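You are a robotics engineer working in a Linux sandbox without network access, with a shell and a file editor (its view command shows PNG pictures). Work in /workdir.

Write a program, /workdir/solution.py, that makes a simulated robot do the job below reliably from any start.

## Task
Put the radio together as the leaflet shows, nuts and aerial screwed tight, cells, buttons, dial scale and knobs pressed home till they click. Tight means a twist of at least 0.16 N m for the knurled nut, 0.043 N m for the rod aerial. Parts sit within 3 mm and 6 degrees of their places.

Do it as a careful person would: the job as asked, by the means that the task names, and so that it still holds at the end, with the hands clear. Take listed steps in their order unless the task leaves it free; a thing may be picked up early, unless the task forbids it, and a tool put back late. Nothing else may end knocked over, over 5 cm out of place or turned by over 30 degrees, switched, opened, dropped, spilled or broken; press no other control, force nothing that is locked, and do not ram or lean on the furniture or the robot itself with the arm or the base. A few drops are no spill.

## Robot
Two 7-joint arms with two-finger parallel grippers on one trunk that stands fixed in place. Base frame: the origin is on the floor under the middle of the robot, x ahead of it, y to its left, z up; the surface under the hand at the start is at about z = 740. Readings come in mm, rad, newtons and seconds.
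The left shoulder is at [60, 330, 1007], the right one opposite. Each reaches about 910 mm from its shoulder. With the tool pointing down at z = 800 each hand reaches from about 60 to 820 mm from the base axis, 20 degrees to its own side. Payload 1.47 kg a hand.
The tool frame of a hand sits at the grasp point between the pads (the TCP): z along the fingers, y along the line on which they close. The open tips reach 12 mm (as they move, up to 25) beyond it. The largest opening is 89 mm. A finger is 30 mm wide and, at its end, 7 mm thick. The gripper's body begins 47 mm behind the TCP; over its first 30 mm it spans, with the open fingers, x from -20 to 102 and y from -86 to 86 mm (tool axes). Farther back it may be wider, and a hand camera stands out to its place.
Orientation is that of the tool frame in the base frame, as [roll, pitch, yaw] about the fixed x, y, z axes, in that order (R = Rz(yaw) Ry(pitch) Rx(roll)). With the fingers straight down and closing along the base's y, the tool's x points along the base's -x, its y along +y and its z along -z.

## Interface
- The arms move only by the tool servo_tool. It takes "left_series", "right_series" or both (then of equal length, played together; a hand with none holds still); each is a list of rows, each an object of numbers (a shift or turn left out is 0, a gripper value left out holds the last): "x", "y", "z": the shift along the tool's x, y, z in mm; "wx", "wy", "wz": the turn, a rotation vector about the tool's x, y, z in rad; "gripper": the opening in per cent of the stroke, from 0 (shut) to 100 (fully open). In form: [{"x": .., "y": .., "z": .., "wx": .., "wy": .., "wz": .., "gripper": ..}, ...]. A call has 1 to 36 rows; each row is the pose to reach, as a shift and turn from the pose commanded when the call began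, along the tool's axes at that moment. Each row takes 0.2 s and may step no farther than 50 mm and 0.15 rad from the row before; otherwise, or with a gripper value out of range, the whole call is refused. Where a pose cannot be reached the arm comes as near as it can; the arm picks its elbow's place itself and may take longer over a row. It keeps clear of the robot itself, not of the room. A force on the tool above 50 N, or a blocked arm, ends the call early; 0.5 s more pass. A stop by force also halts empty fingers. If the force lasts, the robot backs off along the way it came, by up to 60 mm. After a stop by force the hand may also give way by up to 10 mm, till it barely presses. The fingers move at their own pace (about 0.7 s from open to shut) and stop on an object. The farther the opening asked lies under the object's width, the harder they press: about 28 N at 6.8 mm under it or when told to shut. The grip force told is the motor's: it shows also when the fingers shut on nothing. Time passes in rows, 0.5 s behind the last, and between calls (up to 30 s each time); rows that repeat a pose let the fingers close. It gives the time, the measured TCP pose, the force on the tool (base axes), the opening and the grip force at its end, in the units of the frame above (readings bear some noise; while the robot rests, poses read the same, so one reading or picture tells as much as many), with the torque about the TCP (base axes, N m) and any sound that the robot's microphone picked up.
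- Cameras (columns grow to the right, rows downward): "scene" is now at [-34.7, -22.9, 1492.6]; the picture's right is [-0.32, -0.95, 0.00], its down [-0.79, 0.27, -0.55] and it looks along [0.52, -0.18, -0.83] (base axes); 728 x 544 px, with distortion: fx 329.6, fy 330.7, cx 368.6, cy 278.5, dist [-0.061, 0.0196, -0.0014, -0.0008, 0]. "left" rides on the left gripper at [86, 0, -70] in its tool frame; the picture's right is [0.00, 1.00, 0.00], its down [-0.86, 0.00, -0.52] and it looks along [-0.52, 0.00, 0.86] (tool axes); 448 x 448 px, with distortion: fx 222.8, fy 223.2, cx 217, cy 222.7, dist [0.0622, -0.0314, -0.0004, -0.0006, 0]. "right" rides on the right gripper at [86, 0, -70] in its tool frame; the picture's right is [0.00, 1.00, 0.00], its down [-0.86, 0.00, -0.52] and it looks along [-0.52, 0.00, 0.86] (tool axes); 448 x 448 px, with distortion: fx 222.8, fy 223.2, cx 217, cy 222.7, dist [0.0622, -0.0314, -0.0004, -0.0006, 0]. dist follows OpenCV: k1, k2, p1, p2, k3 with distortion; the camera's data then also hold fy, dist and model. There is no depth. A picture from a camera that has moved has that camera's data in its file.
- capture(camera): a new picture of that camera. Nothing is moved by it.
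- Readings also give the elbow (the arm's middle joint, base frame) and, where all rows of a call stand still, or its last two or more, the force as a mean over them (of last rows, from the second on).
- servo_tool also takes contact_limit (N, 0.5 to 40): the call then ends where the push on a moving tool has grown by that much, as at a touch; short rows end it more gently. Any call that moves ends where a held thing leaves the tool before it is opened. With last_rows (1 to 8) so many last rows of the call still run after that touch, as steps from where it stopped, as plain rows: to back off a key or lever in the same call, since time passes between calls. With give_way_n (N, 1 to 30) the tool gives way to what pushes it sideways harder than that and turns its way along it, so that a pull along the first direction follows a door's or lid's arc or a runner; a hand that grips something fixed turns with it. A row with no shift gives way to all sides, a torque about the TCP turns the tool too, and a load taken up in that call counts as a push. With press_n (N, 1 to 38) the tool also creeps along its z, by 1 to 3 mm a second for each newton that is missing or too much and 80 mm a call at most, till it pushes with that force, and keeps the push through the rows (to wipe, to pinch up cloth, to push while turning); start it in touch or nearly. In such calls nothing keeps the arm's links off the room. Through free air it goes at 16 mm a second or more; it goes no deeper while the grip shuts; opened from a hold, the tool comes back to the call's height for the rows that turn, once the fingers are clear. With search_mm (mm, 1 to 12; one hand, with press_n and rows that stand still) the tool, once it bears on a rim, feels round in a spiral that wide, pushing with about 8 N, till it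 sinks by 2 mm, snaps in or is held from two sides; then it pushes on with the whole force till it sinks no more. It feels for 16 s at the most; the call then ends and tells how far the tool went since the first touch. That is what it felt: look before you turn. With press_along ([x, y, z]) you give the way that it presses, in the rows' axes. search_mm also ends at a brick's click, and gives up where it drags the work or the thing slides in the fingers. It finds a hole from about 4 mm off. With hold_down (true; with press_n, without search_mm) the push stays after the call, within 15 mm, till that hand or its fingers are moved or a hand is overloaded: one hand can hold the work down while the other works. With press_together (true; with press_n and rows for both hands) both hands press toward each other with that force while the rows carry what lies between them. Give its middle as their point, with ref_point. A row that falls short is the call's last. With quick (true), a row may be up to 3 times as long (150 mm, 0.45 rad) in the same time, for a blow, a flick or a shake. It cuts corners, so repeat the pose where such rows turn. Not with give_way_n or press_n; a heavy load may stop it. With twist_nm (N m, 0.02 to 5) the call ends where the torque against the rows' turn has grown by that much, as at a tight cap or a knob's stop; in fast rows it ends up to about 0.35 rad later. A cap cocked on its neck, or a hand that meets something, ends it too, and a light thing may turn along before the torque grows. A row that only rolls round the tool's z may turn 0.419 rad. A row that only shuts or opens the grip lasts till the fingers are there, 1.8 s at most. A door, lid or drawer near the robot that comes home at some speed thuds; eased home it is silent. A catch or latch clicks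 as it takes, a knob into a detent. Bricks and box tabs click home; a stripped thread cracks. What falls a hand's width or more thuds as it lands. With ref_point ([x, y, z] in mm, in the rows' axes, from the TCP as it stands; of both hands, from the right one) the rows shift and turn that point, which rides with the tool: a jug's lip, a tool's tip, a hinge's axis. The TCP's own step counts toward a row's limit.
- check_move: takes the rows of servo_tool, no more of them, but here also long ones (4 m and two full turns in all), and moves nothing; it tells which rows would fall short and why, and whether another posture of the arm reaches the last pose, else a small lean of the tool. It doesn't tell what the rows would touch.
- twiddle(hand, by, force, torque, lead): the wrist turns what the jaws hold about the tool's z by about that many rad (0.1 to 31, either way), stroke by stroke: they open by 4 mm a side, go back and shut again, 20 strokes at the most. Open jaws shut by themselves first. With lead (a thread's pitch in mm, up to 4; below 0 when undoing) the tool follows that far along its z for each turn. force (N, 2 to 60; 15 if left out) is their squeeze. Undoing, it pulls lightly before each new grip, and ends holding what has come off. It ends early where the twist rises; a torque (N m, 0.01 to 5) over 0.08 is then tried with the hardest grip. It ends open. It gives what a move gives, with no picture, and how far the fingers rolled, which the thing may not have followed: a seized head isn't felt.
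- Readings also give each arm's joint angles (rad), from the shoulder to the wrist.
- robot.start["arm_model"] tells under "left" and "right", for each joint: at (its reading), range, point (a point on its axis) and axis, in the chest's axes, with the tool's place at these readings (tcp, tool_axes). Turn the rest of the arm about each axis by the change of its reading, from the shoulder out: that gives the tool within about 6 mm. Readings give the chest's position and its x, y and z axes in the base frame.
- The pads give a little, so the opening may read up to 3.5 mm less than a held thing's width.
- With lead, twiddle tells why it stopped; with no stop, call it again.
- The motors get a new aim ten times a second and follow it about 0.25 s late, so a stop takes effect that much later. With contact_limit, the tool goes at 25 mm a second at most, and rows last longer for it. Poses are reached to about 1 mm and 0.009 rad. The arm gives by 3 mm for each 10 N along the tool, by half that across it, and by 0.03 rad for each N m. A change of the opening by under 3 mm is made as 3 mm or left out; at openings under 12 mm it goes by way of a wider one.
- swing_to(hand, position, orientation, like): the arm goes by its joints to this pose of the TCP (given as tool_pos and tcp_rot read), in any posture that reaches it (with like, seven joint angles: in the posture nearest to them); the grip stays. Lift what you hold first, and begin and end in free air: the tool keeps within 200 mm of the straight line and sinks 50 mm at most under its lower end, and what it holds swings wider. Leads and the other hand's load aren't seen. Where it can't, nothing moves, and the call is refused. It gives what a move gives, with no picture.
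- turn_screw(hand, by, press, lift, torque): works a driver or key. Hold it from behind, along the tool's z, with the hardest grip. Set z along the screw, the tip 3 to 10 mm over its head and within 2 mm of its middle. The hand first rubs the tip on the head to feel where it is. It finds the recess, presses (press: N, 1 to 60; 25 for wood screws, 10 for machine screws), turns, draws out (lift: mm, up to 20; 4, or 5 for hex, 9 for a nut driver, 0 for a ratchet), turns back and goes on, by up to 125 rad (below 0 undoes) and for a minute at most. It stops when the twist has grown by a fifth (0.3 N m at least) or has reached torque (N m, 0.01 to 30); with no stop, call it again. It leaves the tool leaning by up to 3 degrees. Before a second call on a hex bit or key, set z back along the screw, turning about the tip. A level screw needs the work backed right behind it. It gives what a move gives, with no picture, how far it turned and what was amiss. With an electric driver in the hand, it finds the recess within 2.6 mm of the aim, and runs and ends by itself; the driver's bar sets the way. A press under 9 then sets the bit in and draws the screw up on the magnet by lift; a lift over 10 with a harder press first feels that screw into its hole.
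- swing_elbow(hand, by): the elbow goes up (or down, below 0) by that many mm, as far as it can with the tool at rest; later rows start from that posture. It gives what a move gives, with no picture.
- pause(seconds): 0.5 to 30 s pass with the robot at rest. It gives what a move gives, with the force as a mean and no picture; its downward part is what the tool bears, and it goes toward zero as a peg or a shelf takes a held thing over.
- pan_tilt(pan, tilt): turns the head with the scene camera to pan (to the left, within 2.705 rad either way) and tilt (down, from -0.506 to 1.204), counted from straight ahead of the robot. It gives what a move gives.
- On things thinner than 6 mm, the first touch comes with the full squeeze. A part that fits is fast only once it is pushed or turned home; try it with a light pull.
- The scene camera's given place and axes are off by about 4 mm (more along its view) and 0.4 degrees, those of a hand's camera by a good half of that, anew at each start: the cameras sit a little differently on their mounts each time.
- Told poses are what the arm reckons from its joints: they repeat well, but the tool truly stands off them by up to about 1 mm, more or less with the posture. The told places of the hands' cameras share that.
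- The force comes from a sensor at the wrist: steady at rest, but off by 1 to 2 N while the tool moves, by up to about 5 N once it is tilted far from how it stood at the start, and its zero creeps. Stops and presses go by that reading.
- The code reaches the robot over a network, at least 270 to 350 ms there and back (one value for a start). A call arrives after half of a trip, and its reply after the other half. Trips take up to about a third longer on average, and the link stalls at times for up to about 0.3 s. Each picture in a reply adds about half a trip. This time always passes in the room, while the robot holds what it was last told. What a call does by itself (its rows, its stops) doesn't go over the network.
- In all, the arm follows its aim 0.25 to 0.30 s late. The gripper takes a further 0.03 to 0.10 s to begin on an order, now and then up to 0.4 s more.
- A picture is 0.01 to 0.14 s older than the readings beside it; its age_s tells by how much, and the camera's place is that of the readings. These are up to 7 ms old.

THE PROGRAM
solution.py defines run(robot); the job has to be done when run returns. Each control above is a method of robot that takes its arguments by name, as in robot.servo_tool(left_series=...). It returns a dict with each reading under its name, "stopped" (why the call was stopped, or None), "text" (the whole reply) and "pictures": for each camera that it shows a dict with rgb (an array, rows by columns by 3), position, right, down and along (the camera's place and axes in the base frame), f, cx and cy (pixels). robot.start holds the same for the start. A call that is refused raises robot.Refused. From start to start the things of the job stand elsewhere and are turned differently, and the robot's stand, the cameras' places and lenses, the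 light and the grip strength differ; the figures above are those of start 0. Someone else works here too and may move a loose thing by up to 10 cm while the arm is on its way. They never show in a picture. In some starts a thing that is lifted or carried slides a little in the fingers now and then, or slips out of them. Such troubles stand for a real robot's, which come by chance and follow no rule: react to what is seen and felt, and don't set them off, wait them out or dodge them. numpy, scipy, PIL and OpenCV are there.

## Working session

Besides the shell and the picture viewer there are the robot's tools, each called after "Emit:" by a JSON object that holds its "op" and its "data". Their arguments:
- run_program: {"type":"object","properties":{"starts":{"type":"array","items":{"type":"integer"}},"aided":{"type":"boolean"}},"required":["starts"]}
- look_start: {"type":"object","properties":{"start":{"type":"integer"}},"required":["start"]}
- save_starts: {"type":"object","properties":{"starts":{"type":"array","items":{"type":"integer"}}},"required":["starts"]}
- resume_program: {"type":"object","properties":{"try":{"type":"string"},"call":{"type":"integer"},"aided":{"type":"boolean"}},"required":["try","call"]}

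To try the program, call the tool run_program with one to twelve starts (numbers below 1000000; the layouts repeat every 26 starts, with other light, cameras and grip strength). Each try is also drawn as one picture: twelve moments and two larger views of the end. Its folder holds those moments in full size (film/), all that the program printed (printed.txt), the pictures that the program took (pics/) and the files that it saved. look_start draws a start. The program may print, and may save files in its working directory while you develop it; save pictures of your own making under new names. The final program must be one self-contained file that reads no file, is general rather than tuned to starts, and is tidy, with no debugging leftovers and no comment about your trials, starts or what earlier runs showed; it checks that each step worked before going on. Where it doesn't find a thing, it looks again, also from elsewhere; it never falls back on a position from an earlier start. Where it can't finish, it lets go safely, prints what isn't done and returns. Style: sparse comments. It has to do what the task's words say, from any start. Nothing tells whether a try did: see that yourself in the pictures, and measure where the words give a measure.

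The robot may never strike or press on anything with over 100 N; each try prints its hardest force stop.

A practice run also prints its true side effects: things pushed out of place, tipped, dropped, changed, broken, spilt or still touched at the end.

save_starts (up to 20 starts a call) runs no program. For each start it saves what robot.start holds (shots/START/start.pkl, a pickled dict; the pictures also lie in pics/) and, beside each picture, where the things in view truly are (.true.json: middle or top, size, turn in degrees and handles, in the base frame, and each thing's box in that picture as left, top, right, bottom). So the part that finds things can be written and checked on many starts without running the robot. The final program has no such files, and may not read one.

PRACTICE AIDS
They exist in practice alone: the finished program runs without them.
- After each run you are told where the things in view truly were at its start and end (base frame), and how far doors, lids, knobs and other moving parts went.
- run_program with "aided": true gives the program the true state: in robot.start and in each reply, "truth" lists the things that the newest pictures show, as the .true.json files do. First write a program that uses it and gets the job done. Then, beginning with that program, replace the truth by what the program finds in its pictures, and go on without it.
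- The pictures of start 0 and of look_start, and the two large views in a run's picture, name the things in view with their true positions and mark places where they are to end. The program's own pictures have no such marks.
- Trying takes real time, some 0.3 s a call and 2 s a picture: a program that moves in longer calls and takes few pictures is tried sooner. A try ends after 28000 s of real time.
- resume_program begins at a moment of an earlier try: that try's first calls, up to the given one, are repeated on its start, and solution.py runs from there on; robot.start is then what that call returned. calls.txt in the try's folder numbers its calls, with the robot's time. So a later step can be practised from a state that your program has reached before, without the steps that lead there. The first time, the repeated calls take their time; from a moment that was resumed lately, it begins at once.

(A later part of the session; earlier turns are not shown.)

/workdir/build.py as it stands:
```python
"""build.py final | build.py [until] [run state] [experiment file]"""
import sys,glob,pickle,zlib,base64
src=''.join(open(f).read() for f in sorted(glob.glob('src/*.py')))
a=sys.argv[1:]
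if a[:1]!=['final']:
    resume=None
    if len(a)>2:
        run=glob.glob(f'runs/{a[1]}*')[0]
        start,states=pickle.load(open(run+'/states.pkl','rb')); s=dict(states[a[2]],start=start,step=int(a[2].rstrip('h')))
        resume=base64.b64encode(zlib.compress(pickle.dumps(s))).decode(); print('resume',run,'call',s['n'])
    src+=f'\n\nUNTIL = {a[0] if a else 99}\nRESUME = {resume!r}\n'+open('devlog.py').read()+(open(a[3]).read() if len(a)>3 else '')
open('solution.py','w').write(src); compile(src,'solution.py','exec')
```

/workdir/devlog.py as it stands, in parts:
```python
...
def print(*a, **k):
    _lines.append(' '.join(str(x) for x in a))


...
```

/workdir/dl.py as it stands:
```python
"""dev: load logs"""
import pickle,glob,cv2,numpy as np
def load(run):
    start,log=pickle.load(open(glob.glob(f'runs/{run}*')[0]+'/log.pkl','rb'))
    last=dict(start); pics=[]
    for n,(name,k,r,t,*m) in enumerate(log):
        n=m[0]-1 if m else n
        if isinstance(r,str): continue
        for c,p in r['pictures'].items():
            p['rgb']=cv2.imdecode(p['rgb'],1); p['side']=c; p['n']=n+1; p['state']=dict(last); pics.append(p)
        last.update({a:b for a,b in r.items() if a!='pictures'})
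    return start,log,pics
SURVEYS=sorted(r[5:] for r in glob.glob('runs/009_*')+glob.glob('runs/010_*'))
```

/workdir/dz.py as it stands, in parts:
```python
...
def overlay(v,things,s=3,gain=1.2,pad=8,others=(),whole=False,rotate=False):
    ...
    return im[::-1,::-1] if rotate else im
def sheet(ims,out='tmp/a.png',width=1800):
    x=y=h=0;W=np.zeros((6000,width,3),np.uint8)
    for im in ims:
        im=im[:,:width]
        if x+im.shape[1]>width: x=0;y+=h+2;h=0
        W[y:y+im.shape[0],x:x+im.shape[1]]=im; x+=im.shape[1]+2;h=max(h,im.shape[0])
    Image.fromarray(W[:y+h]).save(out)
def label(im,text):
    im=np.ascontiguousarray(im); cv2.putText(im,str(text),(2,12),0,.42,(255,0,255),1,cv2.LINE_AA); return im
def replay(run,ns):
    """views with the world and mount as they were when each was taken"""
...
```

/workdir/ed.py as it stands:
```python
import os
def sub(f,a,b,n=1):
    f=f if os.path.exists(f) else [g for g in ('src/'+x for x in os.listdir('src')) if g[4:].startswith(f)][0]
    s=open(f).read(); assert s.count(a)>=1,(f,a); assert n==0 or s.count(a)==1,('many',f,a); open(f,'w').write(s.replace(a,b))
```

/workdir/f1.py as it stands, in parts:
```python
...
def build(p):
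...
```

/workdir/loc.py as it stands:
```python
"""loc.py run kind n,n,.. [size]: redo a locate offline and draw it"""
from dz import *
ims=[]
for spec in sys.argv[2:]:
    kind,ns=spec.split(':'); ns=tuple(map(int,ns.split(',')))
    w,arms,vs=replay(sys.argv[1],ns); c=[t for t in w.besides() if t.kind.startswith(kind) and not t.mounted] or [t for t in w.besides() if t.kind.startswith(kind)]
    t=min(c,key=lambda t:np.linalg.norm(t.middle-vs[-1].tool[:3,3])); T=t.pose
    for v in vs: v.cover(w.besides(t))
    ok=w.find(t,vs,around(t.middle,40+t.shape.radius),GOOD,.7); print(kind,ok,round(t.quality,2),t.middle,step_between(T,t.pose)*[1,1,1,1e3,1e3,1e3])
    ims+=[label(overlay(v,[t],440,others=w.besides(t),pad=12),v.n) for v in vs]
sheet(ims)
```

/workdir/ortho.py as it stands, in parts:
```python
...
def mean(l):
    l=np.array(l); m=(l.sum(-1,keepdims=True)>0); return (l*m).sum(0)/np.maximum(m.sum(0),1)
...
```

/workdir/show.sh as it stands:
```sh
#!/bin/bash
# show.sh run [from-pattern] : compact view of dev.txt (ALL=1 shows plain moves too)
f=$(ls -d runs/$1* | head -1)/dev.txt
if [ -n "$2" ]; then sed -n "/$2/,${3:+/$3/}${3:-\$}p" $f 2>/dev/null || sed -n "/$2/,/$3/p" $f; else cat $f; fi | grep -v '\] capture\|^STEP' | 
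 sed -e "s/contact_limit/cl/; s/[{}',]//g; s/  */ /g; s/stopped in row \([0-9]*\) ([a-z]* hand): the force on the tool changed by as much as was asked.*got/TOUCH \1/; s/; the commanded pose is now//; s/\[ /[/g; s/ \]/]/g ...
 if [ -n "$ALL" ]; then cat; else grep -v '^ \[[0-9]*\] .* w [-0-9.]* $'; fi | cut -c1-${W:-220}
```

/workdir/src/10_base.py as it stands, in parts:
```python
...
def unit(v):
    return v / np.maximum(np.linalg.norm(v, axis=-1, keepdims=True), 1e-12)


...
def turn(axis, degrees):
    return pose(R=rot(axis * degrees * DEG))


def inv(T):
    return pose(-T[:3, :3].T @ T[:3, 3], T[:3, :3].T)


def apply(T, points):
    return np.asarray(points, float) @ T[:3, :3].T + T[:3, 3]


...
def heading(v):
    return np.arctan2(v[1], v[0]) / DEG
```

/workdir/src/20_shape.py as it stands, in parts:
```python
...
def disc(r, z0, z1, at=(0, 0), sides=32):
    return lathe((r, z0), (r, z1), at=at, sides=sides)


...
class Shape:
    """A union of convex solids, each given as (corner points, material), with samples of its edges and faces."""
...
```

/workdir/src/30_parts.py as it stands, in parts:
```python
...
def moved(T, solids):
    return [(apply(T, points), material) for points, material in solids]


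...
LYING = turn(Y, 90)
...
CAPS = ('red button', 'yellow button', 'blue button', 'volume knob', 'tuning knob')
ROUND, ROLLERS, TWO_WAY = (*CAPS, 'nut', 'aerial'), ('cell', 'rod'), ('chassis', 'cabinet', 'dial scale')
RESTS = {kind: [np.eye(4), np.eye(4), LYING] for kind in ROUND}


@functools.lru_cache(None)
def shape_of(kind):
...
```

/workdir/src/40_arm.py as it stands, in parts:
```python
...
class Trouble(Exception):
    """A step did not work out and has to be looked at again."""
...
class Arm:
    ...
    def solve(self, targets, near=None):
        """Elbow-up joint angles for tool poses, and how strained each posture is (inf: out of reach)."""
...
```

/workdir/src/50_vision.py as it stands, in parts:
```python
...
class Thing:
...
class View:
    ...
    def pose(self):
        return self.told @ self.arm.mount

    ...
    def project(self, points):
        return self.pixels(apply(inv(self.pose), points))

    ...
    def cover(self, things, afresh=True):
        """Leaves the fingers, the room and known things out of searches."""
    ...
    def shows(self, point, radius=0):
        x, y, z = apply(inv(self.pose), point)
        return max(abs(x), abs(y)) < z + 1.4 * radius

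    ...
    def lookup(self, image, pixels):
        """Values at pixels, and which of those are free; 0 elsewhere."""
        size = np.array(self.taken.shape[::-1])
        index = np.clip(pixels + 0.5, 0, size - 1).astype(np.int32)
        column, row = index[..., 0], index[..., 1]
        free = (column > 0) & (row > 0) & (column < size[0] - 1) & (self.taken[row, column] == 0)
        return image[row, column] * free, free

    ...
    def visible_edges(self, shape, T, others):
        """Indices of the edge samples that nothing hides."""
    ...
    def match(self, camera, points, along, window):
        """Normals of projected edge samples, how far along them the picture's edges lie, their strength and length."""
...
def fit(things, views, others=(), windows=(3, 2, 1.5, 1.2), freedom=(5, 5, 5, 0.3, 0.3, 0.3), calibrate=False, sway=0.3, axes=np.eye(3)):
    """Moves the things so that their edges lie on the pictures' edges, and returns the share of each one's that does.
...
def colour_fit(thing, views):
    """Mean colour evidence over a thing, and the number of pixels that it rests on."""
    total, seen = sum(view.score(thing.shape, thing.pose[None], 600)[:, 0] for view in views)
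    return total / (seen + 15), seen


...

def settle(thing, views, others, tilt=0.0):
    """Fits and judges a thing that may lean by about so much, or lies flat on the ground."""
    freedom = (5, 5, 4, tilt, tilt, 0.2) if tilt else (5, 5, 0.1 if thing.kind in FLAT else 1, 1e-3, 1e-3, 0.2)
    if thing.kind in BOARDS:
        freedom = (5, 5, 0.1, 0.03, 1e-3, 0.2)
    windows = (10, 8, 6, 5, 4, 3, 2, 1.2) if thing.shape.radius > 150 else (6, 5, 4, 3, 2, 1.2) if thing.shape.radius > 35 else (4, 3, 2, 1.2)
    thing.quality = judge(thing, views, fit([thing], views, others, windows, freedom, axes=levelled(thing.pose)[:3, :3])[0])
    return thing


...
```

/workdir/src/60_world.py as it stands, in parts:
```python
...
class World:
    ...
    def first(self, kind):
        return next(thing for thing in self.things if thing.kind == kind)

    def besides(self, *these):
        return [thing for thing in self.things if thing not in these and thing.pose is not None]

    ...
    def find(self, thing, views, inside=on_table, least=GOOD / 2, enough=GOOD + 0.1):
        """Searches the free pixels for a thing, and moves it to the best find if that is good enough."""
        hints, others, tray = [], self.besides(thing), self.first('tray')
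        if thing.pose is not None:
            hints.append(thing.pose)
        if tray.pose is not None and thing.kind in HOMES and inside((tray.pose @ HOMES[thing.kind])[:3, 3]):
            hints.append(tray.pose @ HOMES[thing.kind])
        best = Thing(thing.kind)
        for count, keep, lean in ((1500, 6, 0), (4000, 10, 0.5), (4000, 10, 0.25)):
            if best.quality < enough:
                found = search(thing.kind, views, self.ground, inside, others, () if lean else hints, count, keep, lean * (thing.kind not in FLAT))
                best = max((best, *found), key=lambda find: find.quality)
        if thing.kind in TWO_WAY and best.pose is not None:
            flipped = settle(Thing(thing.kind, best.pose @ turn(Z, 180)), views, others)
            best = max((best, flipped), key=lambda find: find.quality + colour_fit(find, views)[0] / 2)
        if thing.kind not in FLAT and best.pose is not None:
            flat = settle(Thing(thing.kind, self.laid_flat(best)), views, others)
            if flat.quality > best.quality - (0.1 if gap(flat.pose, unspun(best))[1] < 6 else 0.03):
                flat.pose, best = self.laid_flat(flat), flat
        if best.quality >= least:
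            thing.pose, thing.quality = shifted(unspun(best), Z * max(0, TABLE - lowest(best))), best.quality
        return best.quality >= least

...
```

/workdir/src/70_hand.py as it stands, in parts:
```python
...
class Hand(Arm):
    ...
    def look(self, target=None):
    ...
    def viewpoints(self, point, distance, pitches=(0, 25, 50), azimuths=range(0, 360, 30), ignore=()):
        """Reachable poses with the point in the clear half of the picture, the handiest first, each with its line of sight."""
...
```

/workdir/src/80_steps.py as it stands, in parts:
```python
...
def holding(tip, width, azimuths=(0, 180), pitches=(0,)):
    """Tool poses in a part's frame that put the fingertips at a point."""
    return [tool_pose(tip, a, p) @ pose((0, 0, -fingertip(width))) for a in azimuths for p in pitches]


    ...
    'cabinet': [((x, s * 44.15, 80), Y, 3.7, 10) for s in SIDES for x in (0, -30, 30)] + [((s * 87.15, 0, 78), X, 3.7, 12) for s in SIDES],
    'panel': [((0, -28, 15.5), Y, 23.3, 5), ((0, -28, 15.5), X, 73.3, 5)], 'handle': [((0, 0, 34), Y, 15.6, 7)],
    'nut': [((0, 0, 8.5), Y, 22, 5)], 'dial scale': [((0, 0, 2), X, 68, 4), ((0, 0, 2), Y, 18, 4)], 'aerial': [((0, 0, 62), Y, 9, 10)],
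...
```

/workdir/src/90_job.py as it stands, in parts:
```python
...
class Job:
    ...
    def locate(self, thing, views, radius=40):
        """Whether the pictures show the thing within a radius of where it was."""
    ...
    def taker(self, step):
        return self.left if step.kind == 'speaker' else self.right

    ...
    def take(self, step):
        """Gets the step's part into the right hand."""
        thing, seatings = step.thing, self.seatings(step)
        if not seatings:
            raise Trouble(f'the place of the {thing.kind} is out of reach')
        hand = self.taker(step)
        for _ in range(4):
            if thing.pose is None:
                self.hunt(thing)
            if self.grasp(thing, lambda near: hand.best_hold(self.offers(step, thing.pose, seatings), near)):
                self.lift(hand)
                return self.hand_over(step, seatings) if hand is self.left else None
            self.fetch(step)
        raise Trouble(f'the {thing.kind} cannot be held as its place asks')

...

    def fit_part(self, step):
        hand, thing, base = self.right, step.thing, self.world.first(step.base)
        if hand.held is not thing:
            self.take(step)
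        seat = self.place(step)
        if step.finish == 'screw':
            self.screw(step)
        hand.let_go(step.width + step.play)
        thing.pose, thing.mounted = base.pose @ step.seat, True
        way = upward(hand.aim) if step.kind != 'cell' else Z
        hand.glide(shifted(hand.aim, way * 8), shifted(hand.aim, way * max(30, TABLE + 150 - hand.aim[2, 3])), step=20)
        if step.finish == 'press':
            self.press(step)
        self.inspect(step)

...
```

```bash
cd /workdir && ./show.sh 018 | head -70
```

```text
=== 5 cell at call 218
 locate cell True 0.61 [757.02 70.42 752.64] moved [-3.06 -1.65 0.] tilt 0.0
 locate cell True 0.59 [330.15 -209.72 752.64] moved [-0.54 -0.04 -0.41] tilt 0.0
 load 0.46 [-0.07 -0. -0.07] free 0.51 [1.6 -0.04 -0.43 -0.14 63.18 -2.49] 0.7
 radio 0.55 [-0.19 0.07 -0.62 0.06]
 load 0.49 [-0. -0.02 -0.] free 0.55 [-1.41 -0.04 1.25 -0.08 -10.4 -4.42] 0.7
 radio 0.53 [0.02 -0.14 0.36 1.61]
 at entry 0 0 [-0.47 -0.45 0.22 -1.44 1.99 -0.56]
 [261] 473.8 servo r 23 cl: 5 [589.6 -286.3 818.5] F [0.1 1.6 0.8] w 25.1 TOUCH 14
 down 22.6 [-0.62 -0.22 22.62 -1.44 1.99 -0.56] [0.1 1.6 0.8]
 load 0.55 [-0.01 -0. -0.01] free 0.55 [-0.03 -0.01 0.04 0.32 0.92 0.66] 0.8
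 radio 0.54 [0.16 -0.07 0.19 -1.4]
 at entry 1.2 0 [1.56 -0.16 -0.68 -1.85 1.47 0.82]
 [266] 480.3 servo r 23 cl: 5 [590.1 -287.7 836.6] F [0.3 1.4 -0.6] w 25.1 TOUCH 4
 down 40.6 [0.65 0.14 40.52 -1.85 1.47 0.82] [0.3 1.4 -0.6]
 load 0.56 [-0.01 0.03 -0.01] free 0.56 [-0.01 0.05 0. 0.46 0.83 3.02] 0.7
 radio 0.53 [-0.04 -0.11 -0.23 0.88]
 at entry -1.2 0 [-1.76 0.15 0.37 7.05 0.84 -0.88]
 down -1.4 [-1.33 -0.21 -1.34 5.01 -1.12 -1.78] [0.5 0.8 -0.2]
 [276] 501.1 servo r 19 cl: 4 [584.9 -285.9 808.1] F [0.7 0.2 -0.1] w 0.0 TOUCH 19
 pressing from 7.699802878933269
 pressed 15 4.099802878933247 [0.3 0. 8.8]
 [278] 504.0 servo r 3 press_n: 25 [587.8 -286.2 800.6] F [-7.8 -1.4 25.7] w 0.0 heard: snap
 pressed 25 0.1998028789332693 [-7.8 -1.4 25.7]
 radio 0.5 [-0.05 -1.07 -0.18 -5.28]
 inspect 0.62 [-2.13 0.13 -1.09 0.02 -57.47 -9.93]
=== 6 cell at call 280
 locate cell True 0.58 [373.02 95.23 752.64] moved [-0.82 -2.18 0.] tilt 0.0
 load 0.48 [-0.07 -0.19 -0.07] free 0.65 [-3.65 -0.05 2.12 0.27 42.8 -4.15] 0.8
 radio 0.51 [0.23 0.23 -0.06 -0.89]
 load 0.62 [0.01 -0.01 0.01] free 0.63 [0.34 -0.04 -0.38 0.48 0.71 3.85] 0.8
 radio 0.52 [0.02 -0.15 0.47 -1.65]
 at entry 0 0 [0.36 0.03 0.4 -0.07 -5.03 3.78]
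 down -1.7 [-0.32 0.14 -1.7 -0.07 -5.03 3.78] [1.1 1.1 -0.7]
 [305] 555.0 servo r 19 cl: 4 [584.5 -334.8 808.6] F [0.7 0.6 -0.3] w 0.0 TOUCH 19
 pressing from 7.980648204239515
 pressed 15 3.5806482042395373 [0.5 0.2 9.4]
 [307] 557.9 servo r 3 press_n: 25 [586.8 -335.2 800.6] F [-7.0 -0.3 25.2] w 0.0 heard: snap
 pressed 25 -0.019351795760485402 [-7. -0.3 25.2]
 radio 0.47 [0.16 1.6 -0. 9.91]
 inspect 0.6 [-1.38 0.13 -1.73 -1.72 8.13 11.49]
=== 7 rod at call 309
 locate rod True 0.71 [528.74 63.63 754.35] moved [-5.58 -1.95 0.] tilt 0.0
 return _do(self step)
 File "solution.py" line 1480 in do
 self.fit_part(step)
 File "solution.py" line 1433 in fit_part
 self.take(step)
 File "solution.py" line 1396 in take
 self.fetch(step)
 File "solution.py" line 1305 in fetch
 raise Trouble(fno hand can get at the thing.kind)
<run_path>.Trouble: no hand can get at the rod
```

```bash
cd /workdir && cat > mf.py <<'E'
"""parametric refinement of a part's model from recorded fits"""
from dz import *
def groups(runs,kind,hows=('locate','load'),most=40):
    out=[]
    for run in runs:
        for path in sorted(glob.glob(f'runs/{run}*')):
            name=path[5:]; recs=[r for r in pickle.load(open(path+'/records.pkl','rb')) if r[3][r[1]][0]==kind and r[0] in hows]
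            if not recs: continue
            ns=sorted({n for r in recs for n in r[2]}); w,arms,vs=replay(name,tuple(ns)); V={v.n:v for v in vs}
            for how,k,n,things in recs:
                ths=[Thing(a,T) for a,T,m in things]; t=ths[k]
                if all(x in V for x in n): out.append((how,t,[V[x] for x in n],[o for o in ths if o is not t and o.pose is not None],name))
    return out[::max(1,len(out)//most)]
def refine(G,build,params,rounds=(3,2,1.5,1.5,1.2),prior=1.5,show=True):
    names=list(params); p=np.array([params[k] for k in names],float); p0=p.copy()
    corners=lambda p:np.concatenate([s for s,_ in build(**dict(zip(names,p)))])
    for window in rounds:
        solids=build(**dict(zip(names,p))); size=np.ptp(corners(p),axis=0).max(); shape=Shape(solids,max(1.2,size/60))
        D=np.stack([(corners(p+.01*e)-corners(p))/.01 for e in np.eye(len(p))],-1)
        De=D[shape.edge_ends[:,0]]*(1-shape.edge_share[:,None,None])+D[shape.edge_ends[:,1]]*shape.edge_share[:,None,None]
        A=np.eye(len(p))/prior**2; b=-(p-p0)/prior**2; Q=[]
        for how,t,views,others,_ in G:
            t.shape=shape; flat=how!='load' and abs(abs(t.pose[2,:3]).max()-1)<1e-5
            free=np.array((3,3,.3,1e-3,1e-3,.1) if flat else (1,1,1,.03,.03,.03))
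            Q.append(fit([t],views,others,(window+1,window),free,sway=.2)[0])
            if Q[-1]<.3: continue
            m=len(p)+6+3*len(views); H=np.diag(np.r_[np.zeros(len(p)),free**-2.,np.full(3*len(views),.25**-2)]); g=np.zeros(m)
            for k,v in enumerate(views):
                i=v.visible_edges(shape,t.pose,others)
                if not len(i): continue
                pts=apply(t.pose,shape.edge[i]); pull,off,st,ln=v.match(v.pose,pts,shape.along[i]@t.pose[:3,:3].T*shape.edge_length[i,None],window)
                J=np.zeros((len(i),m)); J[:,:len(p)]=np.einsum('ni,nip->np',pull@t.pose[:3,:3],De[i]); J[:,len(p):len(p)+6]=np.c_[pull,np.cross(pts-t.middle,pull)]; J[:,len(p)+6+3*k:][:,:3]=-pull
                wt=st*ln/(1+(off/(.4*window))**2); H+=(J.T*wt)@J; g+=(J.T*wt)@off
            n=len(p); K=H[:n,n:]@np.linalg.inv(H[n:,n:]); A+=H[:n,:n]-K@H[n:,:n]; b+=g[:n]-K@g[n:]
        p=p+np.linalg.solve(A,b)
        if show: print(window,np.mean(Q).round(3),dict(zip(names,p.round(2).tolist())))
    print('sd',np.sqrt(np.diag(np.linalg.inv(A))))
def draw(G,n=10,size=350,out='tmp/a.png'):
    sheet([label(overlay(v,[t],size,others=o,pad=8),f'{name[:3]} {v.n}') for how,t,vs,o,name in G for v in vs][:n],out)
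E
cat > q.py <<'E'
from mf import *
G=groups(['018'],'cell'); print([g[0] for g in G])
def cell(r,R,a,b,c,n,rn): return moved(LYING,[(disc(r,a,b),'navy'),(disc(R,b,c),'red'),(disc(rn,c,n,sides=16),'steel')])
refine(G,cell,dict(r=12.55,R=12.7,a=-24.5,b=11,c=22.5,n=24.5,rn=3.6),(4,3,2,1.5,1.5,1.2))
draw(G,14,420)
E
python3 q.py
```

```text
['locate', 'locate', 'load', 'load', 'load', 'load', 'locate', 'load', 'load']
4 0.531 {'r': 12.45, 'R': 12.48, 'a': -24.71, 'b': 9.84, 'c': 22.56, 'n': 24.64, 'rn': 3.61}
3 0.66 {'r': 12.44, 'R': 12.38, 'a': -24.82, 'b': 11.49, 'c': 22.66, 'n': 24.78, 'rn': 3.54}
2 0.581 {'r': 12.42, 'R': 12.32, 'a': -24.81, 'b': 10.02, 'c': 22.71, 'n': 24.93, 'rn': 3.59}
1.5 0.671 {'r': 12.4, 'R': 12.3, 'a': -24.8, 'b': 9.75, 'c': 22.7, 'n': 24.94, 'rn': 3.64}
1.5 0.685 {'r': 12.39, 'R': 12.28, 'a': -24.76, 'b': 9.73, 'c': 22.75, 'n': 24.99, 'rn': 3.65}
1.2 0.685 {'r': 12.38, 'R': 12.24, 'a': -24.73, 'b': 9.78, 'c': 22.81, 'n': 25.08, 'rn': 3.65}
sd [0.03 0.04 0.37 0.37 0.37 0.37 0.06]
```

View /workdir/tmp/a.png

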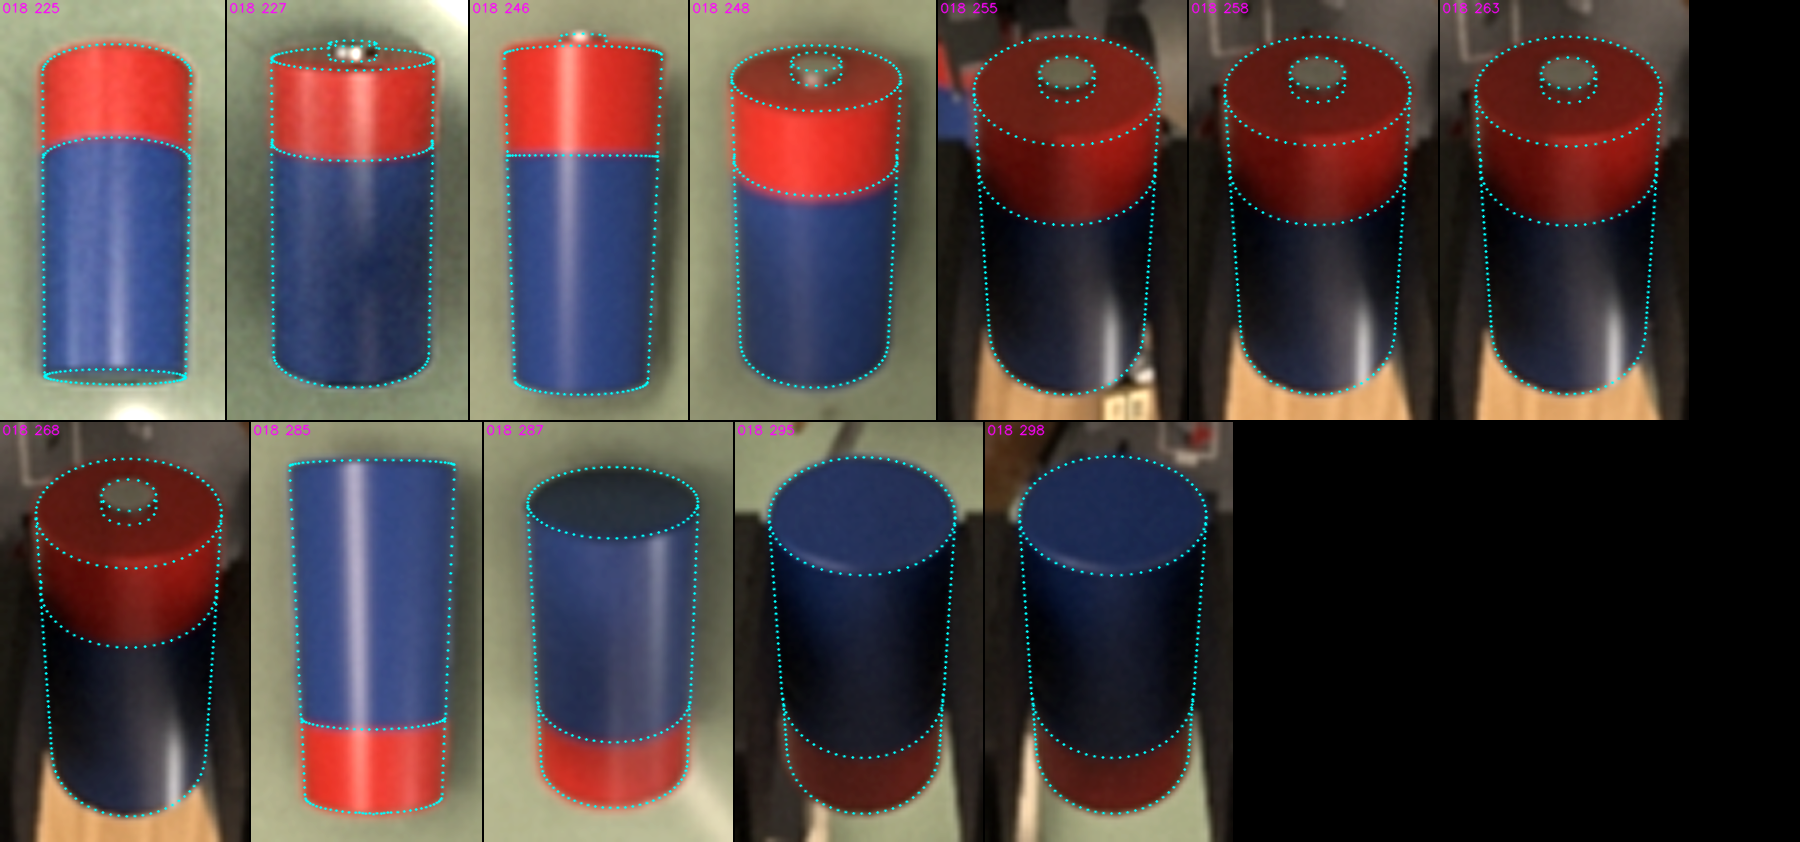

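```bash
cd /workdir && cat > q.py <<'E'
from ed import sub
sub('30',"[(disc(12.55, -24.5, 12), 'navy'), (disc(12.7, 12, 24.5), 'red'), (disc(3, 24.5, 26, sides=16), 'steel')]","[(disc(12.35, -24.7, 9.7), 'navy'), (disc(12.5, 9.7, 22.7), 'red'), (disc(3.6, 22.7, 24.7, sides=16), 'steel')]")
sub('80',"12.8, holding((0, 0, -4), 12.8), 9)","12.8, holding((0, 0, -2.4), 12.8), 9)")
sub('80',"'rod': [((0, 0, 0), Y, 12.8, 5)]","'rod': [((0, 0, 0), Y, 12.8, 2.4)]")
sub('70',"if room > 0.5 and cost < least","if room > -2 and cost < least")
sub('70',"cost = costs[k] + (18 - play) / 12 + (3 - room) / 2","cost = costs[k] + (18 - play) / 12 + (3 - room) / 2 + 8 * (room < 0.5)")
E
python3 q.py; python3 loc.py 018 rod:314,316; python3 build.py 13 018 7
```

```text
rod True 0.71 [528.76  63.64 754.35] [   -5.56    -1.93     0.      -0.       0.   -3134.58]
resume runs/018_start0 call 309
```

View /workdir/tmp/a.png

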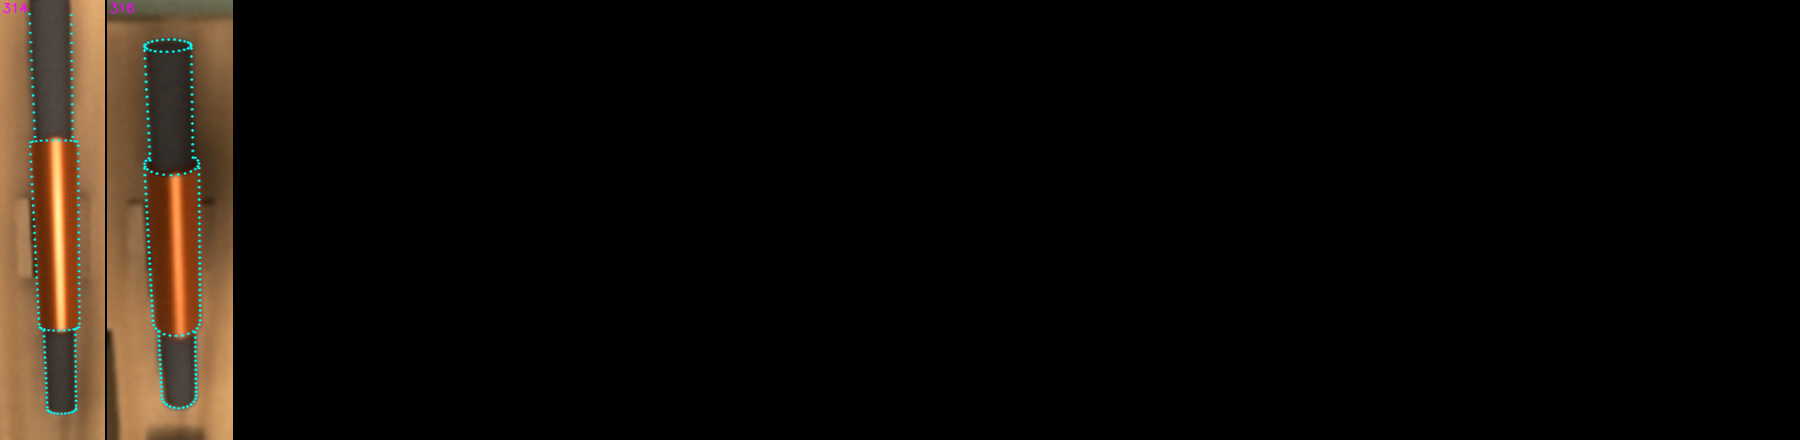

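Emit:
{"op": "resume_program", "data": {"try": "018_start0", "call": 309}}

```text
start 0: the program ran to its end; ended at 688 s after 75 calls; force stops 0; side effects: none; picture: runs/019_start0/film.png
truly, at the start (base frame, mm): radio chassis middle [556.0, -286.0, 796.0], turned -90.0 degrees; transformer middle [701.0, 112.0, 755.0], turned -24.0 degrees; square speaker middle [278.0, -59.0, 750.0], turned -140.0 degrees; amplifier board middle [654.0, -13.0, 783.0], turned -90.0 degrees; tuner board middle [655.0, -89.0, 778.0], turned -90.0 degrees; ferrite rod middle [534.0, 65.0, 754.0], turned -90.0 degrees; radio cabinet middle [683.0, -544.0, 784.0], turned -123.0 degrees; control panel middle [489.0, -553.0, 750.0], turned 86.0 degrees; carrying handle middle [645.0, -295.0, 758.0], turned -90.0 degrees; radio cell middle [759.0, 71.0, 753.0], turned 39.0 degrees; radio cell middle [374.0, 96.0, 753.0], turned 59.0 degrees; radio cell middle [620.0, 113.0, 761.0], turned -40.0 degrees; knurled nut middle [711.0, -270.0, 746.0], turned 161.0 degrees; knurled nut middle [405.0, -104.0, 746.0], turned 156.0 degrees; red band button middle [602.0, -67.0, 754.0], turned -171.0 degrees; yellow band button middle [708.0, -129.0, 746.0], turned -19.0 degrees
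truly, at the end (base frame, mm): radio chassis middle [561.0, -285.0, 796.0], turned -90.0 degrees; radio cabinet middle [561.0, -286.0, 790.0], turned 90.0 degrees; control panel middle [561.0, -286.0, 839.0], turned -90.0 degrees; carrying handle middle [645.0, -295.0, 758.0], turned -90.0 degrees; radio cell middle [586.0, -339.0, 764.0], turned -90.0 degrees; knurled nut middle [711.0, -270.0, 746.0], turned 161.0 degrees; knurled nut middle [405.0, -104.0, 746.0], turned 156.0 degrees; red band button middle [598.0, -67.0, 754.0], turned -170.0 degrees; yellow band button middle [708.0, -129.0, 746.0], turned -19.0 degrees; blue band button middle [460.0, -216.0, 746.0], turned -106.0 degrees; volume knob middle [458.0, -291.0, 748.0], turned 166.0 degrees; tuning knob middle [494.0, 176.0, 748.0], turned -134.0 degrees; dial scale middle [530.0, -41.0, 758.0], turned -90.0 degrees; rod aerial middle [653.0, -149.0, 802.0], turned -90.0 degrees; radio parts board middle [565.0, -27.0, 757.0], turned -90.0 degrees; leaflet middle [870.0, -192.0, 873.0], turned -89.0 degrees
5, in fetch
    raise Trouble(f'no hand can get at the {thing.kind}')
<run_path>.Trouble: no hand can get at the handle

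real 131 cpu 5 calls 384 in calls 125
```

```bash
cd /workdir && ./show.sh 019 | head -60
```

```text
=== 7 rod at call 309
 locate rod True 0.71 [528.68 63.73 754.35] moved [-5.64 -1.85 0.] tilt 0.0
 load 0.45 [-0.03 -0.07 -0.03] free 0.58 [-2.16 -0.1 3.21 -0.19 -36.1 1.68] 1.3
 radio 0.46 [0.25 -0.41 -0.23 -0.44]
 load 0.6 [0.01 -0.01 0.01] free 0.6 [0.3 0. -0.35 0.2 5.03 -2.02] 1.2
 radio 0.43 [0.04 -0.03 0.04 0.01]
 at entry 0 0 [-0.15 0.29 0.16 1.65 -0.3 1.19]
 [328] 590.4 servo r 7 cl: 5 [585.8 -284.4 827.2] F [0.7 0.4 -0.9] w 12.7 TOUCH 7
 down 4.8 [-0.05 0.69 4.76 1.65 -0.3 1.19] [0.7 0.4 -0.9]
 load 0.6 [-0.01 0.01 -0.01] free 0.6 [0.19 0.02 -0.27 0.15 6.1 -0.68] 1.2
 radio 0.45 [0.91 0.55 -0.02 -5.83]
 at entry 1.2 0 [-1.07 -0.29 0.73 -5.86 0.31 -2.33]
 [332] 596.0 servo r 7 cl: 5 [585.9 -283.2 826.9] F [0.6 0.1 -0.1] w 12.7 TOUCH 7
 down 4.5 [-1.15 -0.28 4.53 -5.87 0.3 -0.33] [0.6 0.1 -0.1]
 load 0.59 [-0. -0.02 -0.] free 0.6 [0.32 -0.01 -0.43 0.12 8.93 -0.84] 1.2
 radio 0.44 [-0.18 -0.28 -0.1 -0.54]
 at entry -1.2 0 [1.56 -0.09 -0.22 1.07 0.92 0.23]
 down -1.6 [1.14 -0.71 -1.61 1.07 0.92 0.23] [1. 0.3 -0.3]
 radio 0.43 [-0.17 0.11 0.1 -0.38]
 inspect 0.52 [-0.65 -0.29 -0.54 2.12 4.07 3.62]
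=== 8 cabinet at call 339
 locate cabinet True 0.83 [683.28 -544.38 784.21] moved [-0.65 -0.34 0.21] tilt 0.3
 load 0.68 [-0.06 0.02 -0.03] free 0.7 [-0.17 0.17 0.24 -0.64 -0.63 0.6] 1.8
 radio 0.4 [0.24 0.27 -0.75 -4.43]
 load 0.66 [0.01 0.01 0.02] free 0.67 [-0.06 0.14 0.26 -1.17 0.09 -0.74] 1.8
 radio 0.41 [-0.1 -0.27 0.36 1.73]
 at entry 0 0 [-0.04 -0.15 0.4 0.87 -1.88 -0.33]
 down 0.4 [-0.57 0.84 0.4 -1.31 0.12 -0.32] [0.7 -0.2 2.2]
 radio 0.47 [0.81 -0.13 2.21 5.66]
 inspect 0.78 [-0.5 -0.54 -1.49 0.66 -1.5 -3.46]
=== 9 panel at call 361
 locate panel True 0.75 [489.22 -552.9 750.06] moved [-0.98 -0.02 0.06] tilt 0.1
 load 0.73 [-0.31 -0.1 -0.25] free 0.73 [-0.32 -0.14 -0.3 -2.37 -2.08 1.11] 0.4
 radio 0.66 [0.03 0.23 -1.8 -4.17]
 load 0.73 [-0.04 -0.02 -0.03] free 0.73 [-0.03 -0.03 -0.04 -1.16 -1.09 0.51] 1.3
 radio 0.93 [-1.24 -1.06 0. 0.69]
 at entry 0 0 [-0.19 0.03 0.68 2.7 -1.38 0.36]
 [381] 684.6 servo r 12 cl: 5 [532.8 -285.7 864.6] F [0.4 0.3 0.6] w 24.0 TOUCH 12
 down 0.3 [-0.3 0.33 0.28 2.69 1.62 0.36] [0.4 0.3 0.6]
 radio 0.74 [0.22 -0.13 -0.62 -2.05]
 inspect 0.74 [-0.01 0.2 1.13 6.51 5.39 3.51]
=== 10 handle at call 384
 return _do(self step)
 File "solution.py" line 1480 in do
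 self.fit_part(step)
 File "solution.py" line 1433 in fit_part
 self.take(step)
 File "solution.py" line 1396 in take
 self.fetch(step)
 File "solution.py" line 1305 in fetch
 raise Trouble(fno hand can get at the thing.kind)
<run_path>.Trouble: no hand can get at the handle
```

View /workdir/runs/019_start0/film.png

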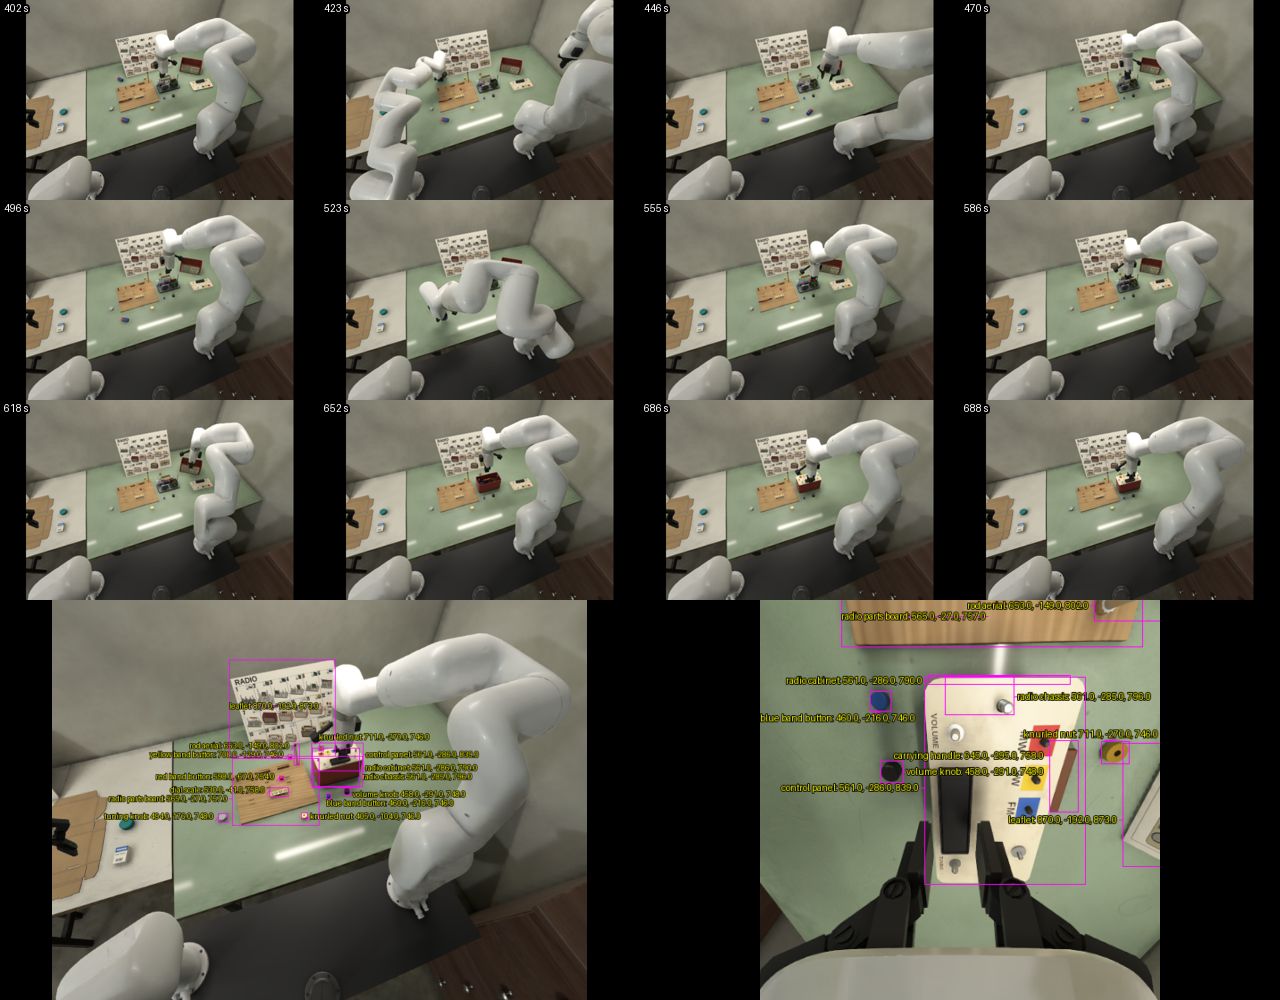

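```bash
cd /workdir && cat > q.py <<'E'
from dz import *
ims=[]
for run,ns in (('015',(5,7,9,11,13,24,26,28,30)),('019',(343,345,347))):
    w,arms,vs=replay(run,ns); t=w.first('cabinet'); print(run,heading(t.pose[:3,0]))
    for v in vs:
        if v.shows(t.middle,30):
            v.cover(w.besides(t))
            print(v.n,[np.round(colour_fit(Thing('cabinet',t.pose@turn(Z,a)),[v]),2) for a in(0,180)])
            ims.append(label(overlay(v,[t],330,others=w.besides(t),pad=12),v.n))
sheet(ims)
E
python3 q.py; grep -n capture runs/019_start0/dev.txt | sed -n 7,10p
```

```text
015 -123.30991691396729
7 [array([   1.44, 7465.14], dtype=float32), array([   1.41, 7502.96], dtype=float32)]
13 [array([   0.82, 7551.35], dtype=float32), array([   1.01, 7652.5 ], dtype=float32)]
30 [array([   1.01, 9923.48], dtype=float32), array([  -0.66, 9546.77], dtype=float32)]
47:    [339] capture right
54:    [342] capture right
56:    [344] capture right
65:    [352] capture rightTraceback (most recent call last):
  File "/workdir/q.py", line 4, in <module>
    w,arms,vs=replay(run,ns); t=w.first('cabinet'); print(run,heading(t.pose[:3,0]))
                                                                      ~~~~~~^^^^^^
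TypeError: 'NoneType' object is not subscriptable
```

View /workdir/tmp/a.png

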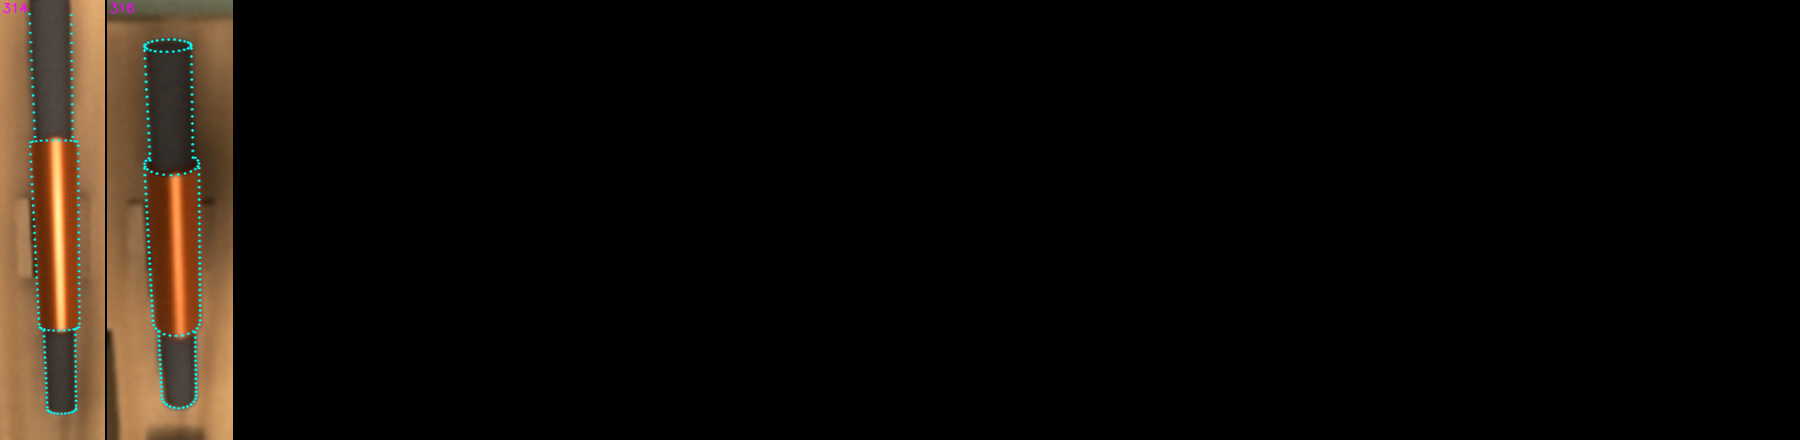

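```bash
cd /workdir && sed -i 's/(343,345,347)/(342,344,352)/' q.py && python3 q.py
```

```text
015 -123.30991691396729
7 [array([   1.44, 7465.14], dtype=float32), array([   1.41, 7502.96], dtype=float32)]
13 [array([   0.82, 7551.35], dtype=float32), array([   1.01, 7652.5 ], dtype=float32)]
30 [array([   1.01, 9923.48], dtype=float32), array([  -0.66, 9546.77], dtype=float32)]
019 -90.52726444729535
352 [array([    1.85, 25919.33], dtype=float32), array([    1.88, 25405.94], dtype=float32)]
```

View /workdir/tmp/a.png

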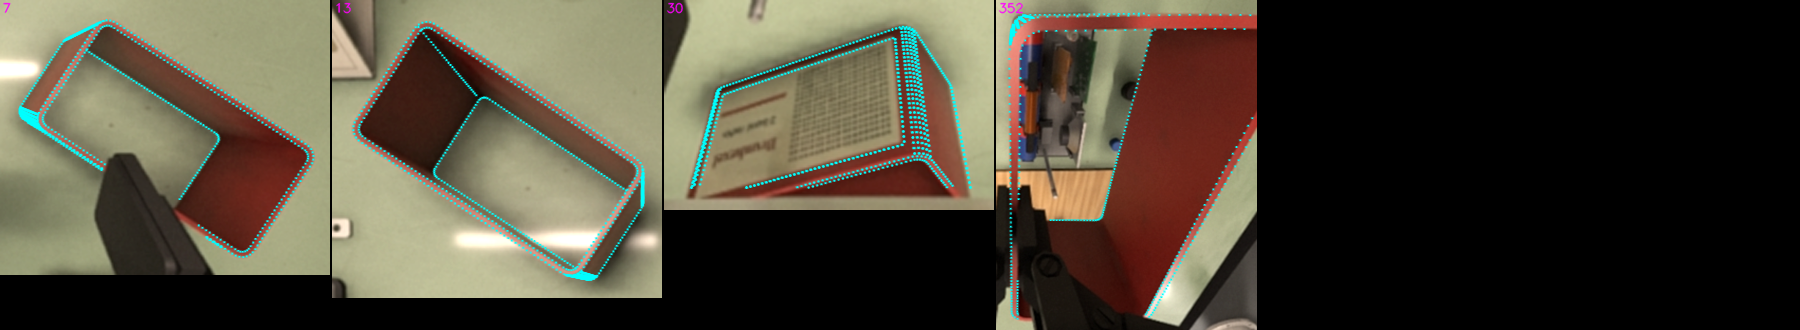

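```bash
cd /workdir && cat > q.py <<'E'
from ed import sub
sub('30',"ROUND, ROLLERS, TWO_WAY = (*CAPS, 'nut', 'aerial'), ('cell', 'rod'), ('chassis', 'cabinet', 'dial scale')\n",
"""ROUND, ROLLERS, TWO_WAY = (*CAPS, 'nut', 'aerial'), ('cell', 'rod'), ('chassis', 'cabinet', 'dial scale')
# A patch that is red, unlike its twin half a turn away: its points and the way it faces.
TELLS = {'cabinet': (np.array([(x, 46, z) for x in range(-63, 64, 14) for z in range(20, 71, 10)]), Y),
         'dial scale': (np.array([(6.65, y, 3.9) for y in np.linspace(-6, 6, 60)]), Z)}
""")
sub('50',"def settle(thing,","""def facing(thing, views):
    \"\"\"Above 0 where the pictures show a two-way part the right way round, below 0 where they show it reversed.\"\"\"
    points, normal = TELLS[thing.kind]
    votes = 0
    for view, (sign, T) in itertools.product(views, ((1, thing.pose), (-1, thing.pose @ turn(Z, 180)))):
        squareness = unit(view.pose[:3, 3] - apply(T, points[0])) @ T[:3, :3] @ normal
        if squareness > 0.25 and view.shows(thing.middle, thing.shape.radius):
            redness, free = view.lookup(view.colours[..., 1], view.project(apply(T, points)))
            votes += sign * squareness * np.mean(free * np.clip(redness - 0.38, -0.3, 0.3))
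    return votes


def settle(thing,""")
sub('60',"""        if thing.kind in TWO_WAY and best.pose is not None:
            flipped = settle(Thing(thing.kind, best.pose @ turn(Z, 180)), views, others)
            best = max((best, flipped), key=lambda find: find.quality + colour_fit(find, views)[0] / 2)
""","""        if thing.kind in TWO_WAY and best.pose is not None:
            flipped = settle(Thing(thing.kind, best.pose @ turn(Z, 180), thing.shape), views, others)
            if thing.kind in TELLS and abs(facing(best, views)) > 0.03:
                best = best if facing(best, views) > 0 else flipped
            else:
                best = max((best, flipped), key=lambda find: find.pose[:3, 0] @ hints[0][:3, 0] if hints else find.quality)
""")
sub('80',"'handle': [((0, 0, 34), Y, 15.6, 7)],","'handle': [((0, 0, 34), Y, 15.6, 7), ((0, 0, 35), X, 73.5, 2.2)],")
sub('90',"""    def fit_part(self, step):""","""    def check_front(self, thing):
        \"\"\"Looks at one of the cabinet's long sides to tell its front from its back.\"\"\"
        for target, sight in itertools.islice(self.right.viewpoints(thing.middle, 220, ignore=[thing]), 30):
            if abs(sight @ thing.pose[:3, 1]) > 0.45:
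                views = [self.right.look(target)]
                if self.locate(thing, views, 120) and facing(thing, views) > 0.03:
                    return
        raise Trouble(f'the front of the {thing.kind} cannot be made out')

    def fit_part(self, step):""")
sub('90',"""        hand = self.taker(step)
        for _ in range(4):""","""        hand = self.taker(step)
        if thing.kind == 'cabinet':
            self.check_front(thing)
        for _ in range(4):""")
E
python3 q.py; python3 build.py 13 019 10
```

```text
resume runs/019_start0 call 384
```

Emit:
{"op": "resume_program", "data": {"try": "019_start0", "call": 384}}

```text
start 0: the program ran to its end; ended at 1139 s after 92 calls; force stops 0; side effects: none; picture: runs/020_start0/film.png
truly, at the start (base frame, mm): radio chassis middle [556.0, -286.0, 796.0], turned -90.0 degrees; transformer middle [701.0, 112.0, 755.0], turned -24.0 degrees; square speaker middle [278.0, -59.0, 750.0], turned -140.0 degrees; amplifier board middle [654.0, -13.0, 783.0], turned -90.0 degrees; tuner board middle [655.0, -89.0, 778.0], turned -90.0 degrees; ferrite rod middle [534.0, 65.0, 754.0], turned -90.0 degrees; radio cabinet middle [683.0, -544.0, 784.0], turned -123.0 degrees; control panel middle [489.0, -553.0, 750.0], turned 86.0 degrees; carrying handle middle [645.0, -295.0, 758.0], turned -90.0 degrees; radio cell middle [759.0, 71.0, 753.0], turned 39.0 degrees; radio cell middle [374.0, 96.0, 753.0], turned 59.0 degrees; radio cell middle [620.0, 113.0, 761.0], turned -40.0 degrees; knurled nut middle [711.0, -270.0, 746.0], turned 161.0 degrees; knurled nut middle [405.0, -104.0, 746.0], turned 156.0 degrees; red band button middle [602.0, -67.0, 754.0], turned -171.0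 degrees; yellow band button middle [708.0, -129.0, 746.0], turned -19.0 degrees
truly, at the end (base frame, mm): radio chassis middle [553.0, -290.0, 796.0], turned -98.0 degrees; radio cabinet middle [553.0, -289.0, 790.0], turned 82.0 degrees; control panel middle [554.0, -290.0, 839.0], turned -98.0 degrees; carrying handle middle [554.0, -290.0, 856.0], turned 82.0 degrees; knurled nut middle [564.0, -215.0, 848.0], turned -21.0 degrees; knurled nut middle [543.0, -364.0, 848.0], turned -74.0 degrees; red band button middle [598.0, -67.0, 754.0], turned -170.0 degrees; yellow band button middle [708.0, -129.0, 746.0], turned -19.0 degrees; blue band button middle [460.0, -216.0, 746.0], turned -106.0 degrees; volume knob middle [458.0, -291.0, 748.0], turned 166.0 degrees; tuning knob middle [494.0, 176.0, 748.0], turned -134.0 degrees; dial scale middle [530.0, -41.0, 758.0], turned -90.0 degrees; rod aerial middle [653.0, -149.0, 802.0], turned -90.0 degrees; battery carton middle [455.0, 518.0, 748.0], turned -95.0 degrees; leaflet middle [870.0, -192.0, 873.0], turned -89.0 degrees; radio parts board middle [565.0, -27.0, 757.0], turned -90.0 degrees
real 756 cpu 6 calls 476 in calls 751
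```

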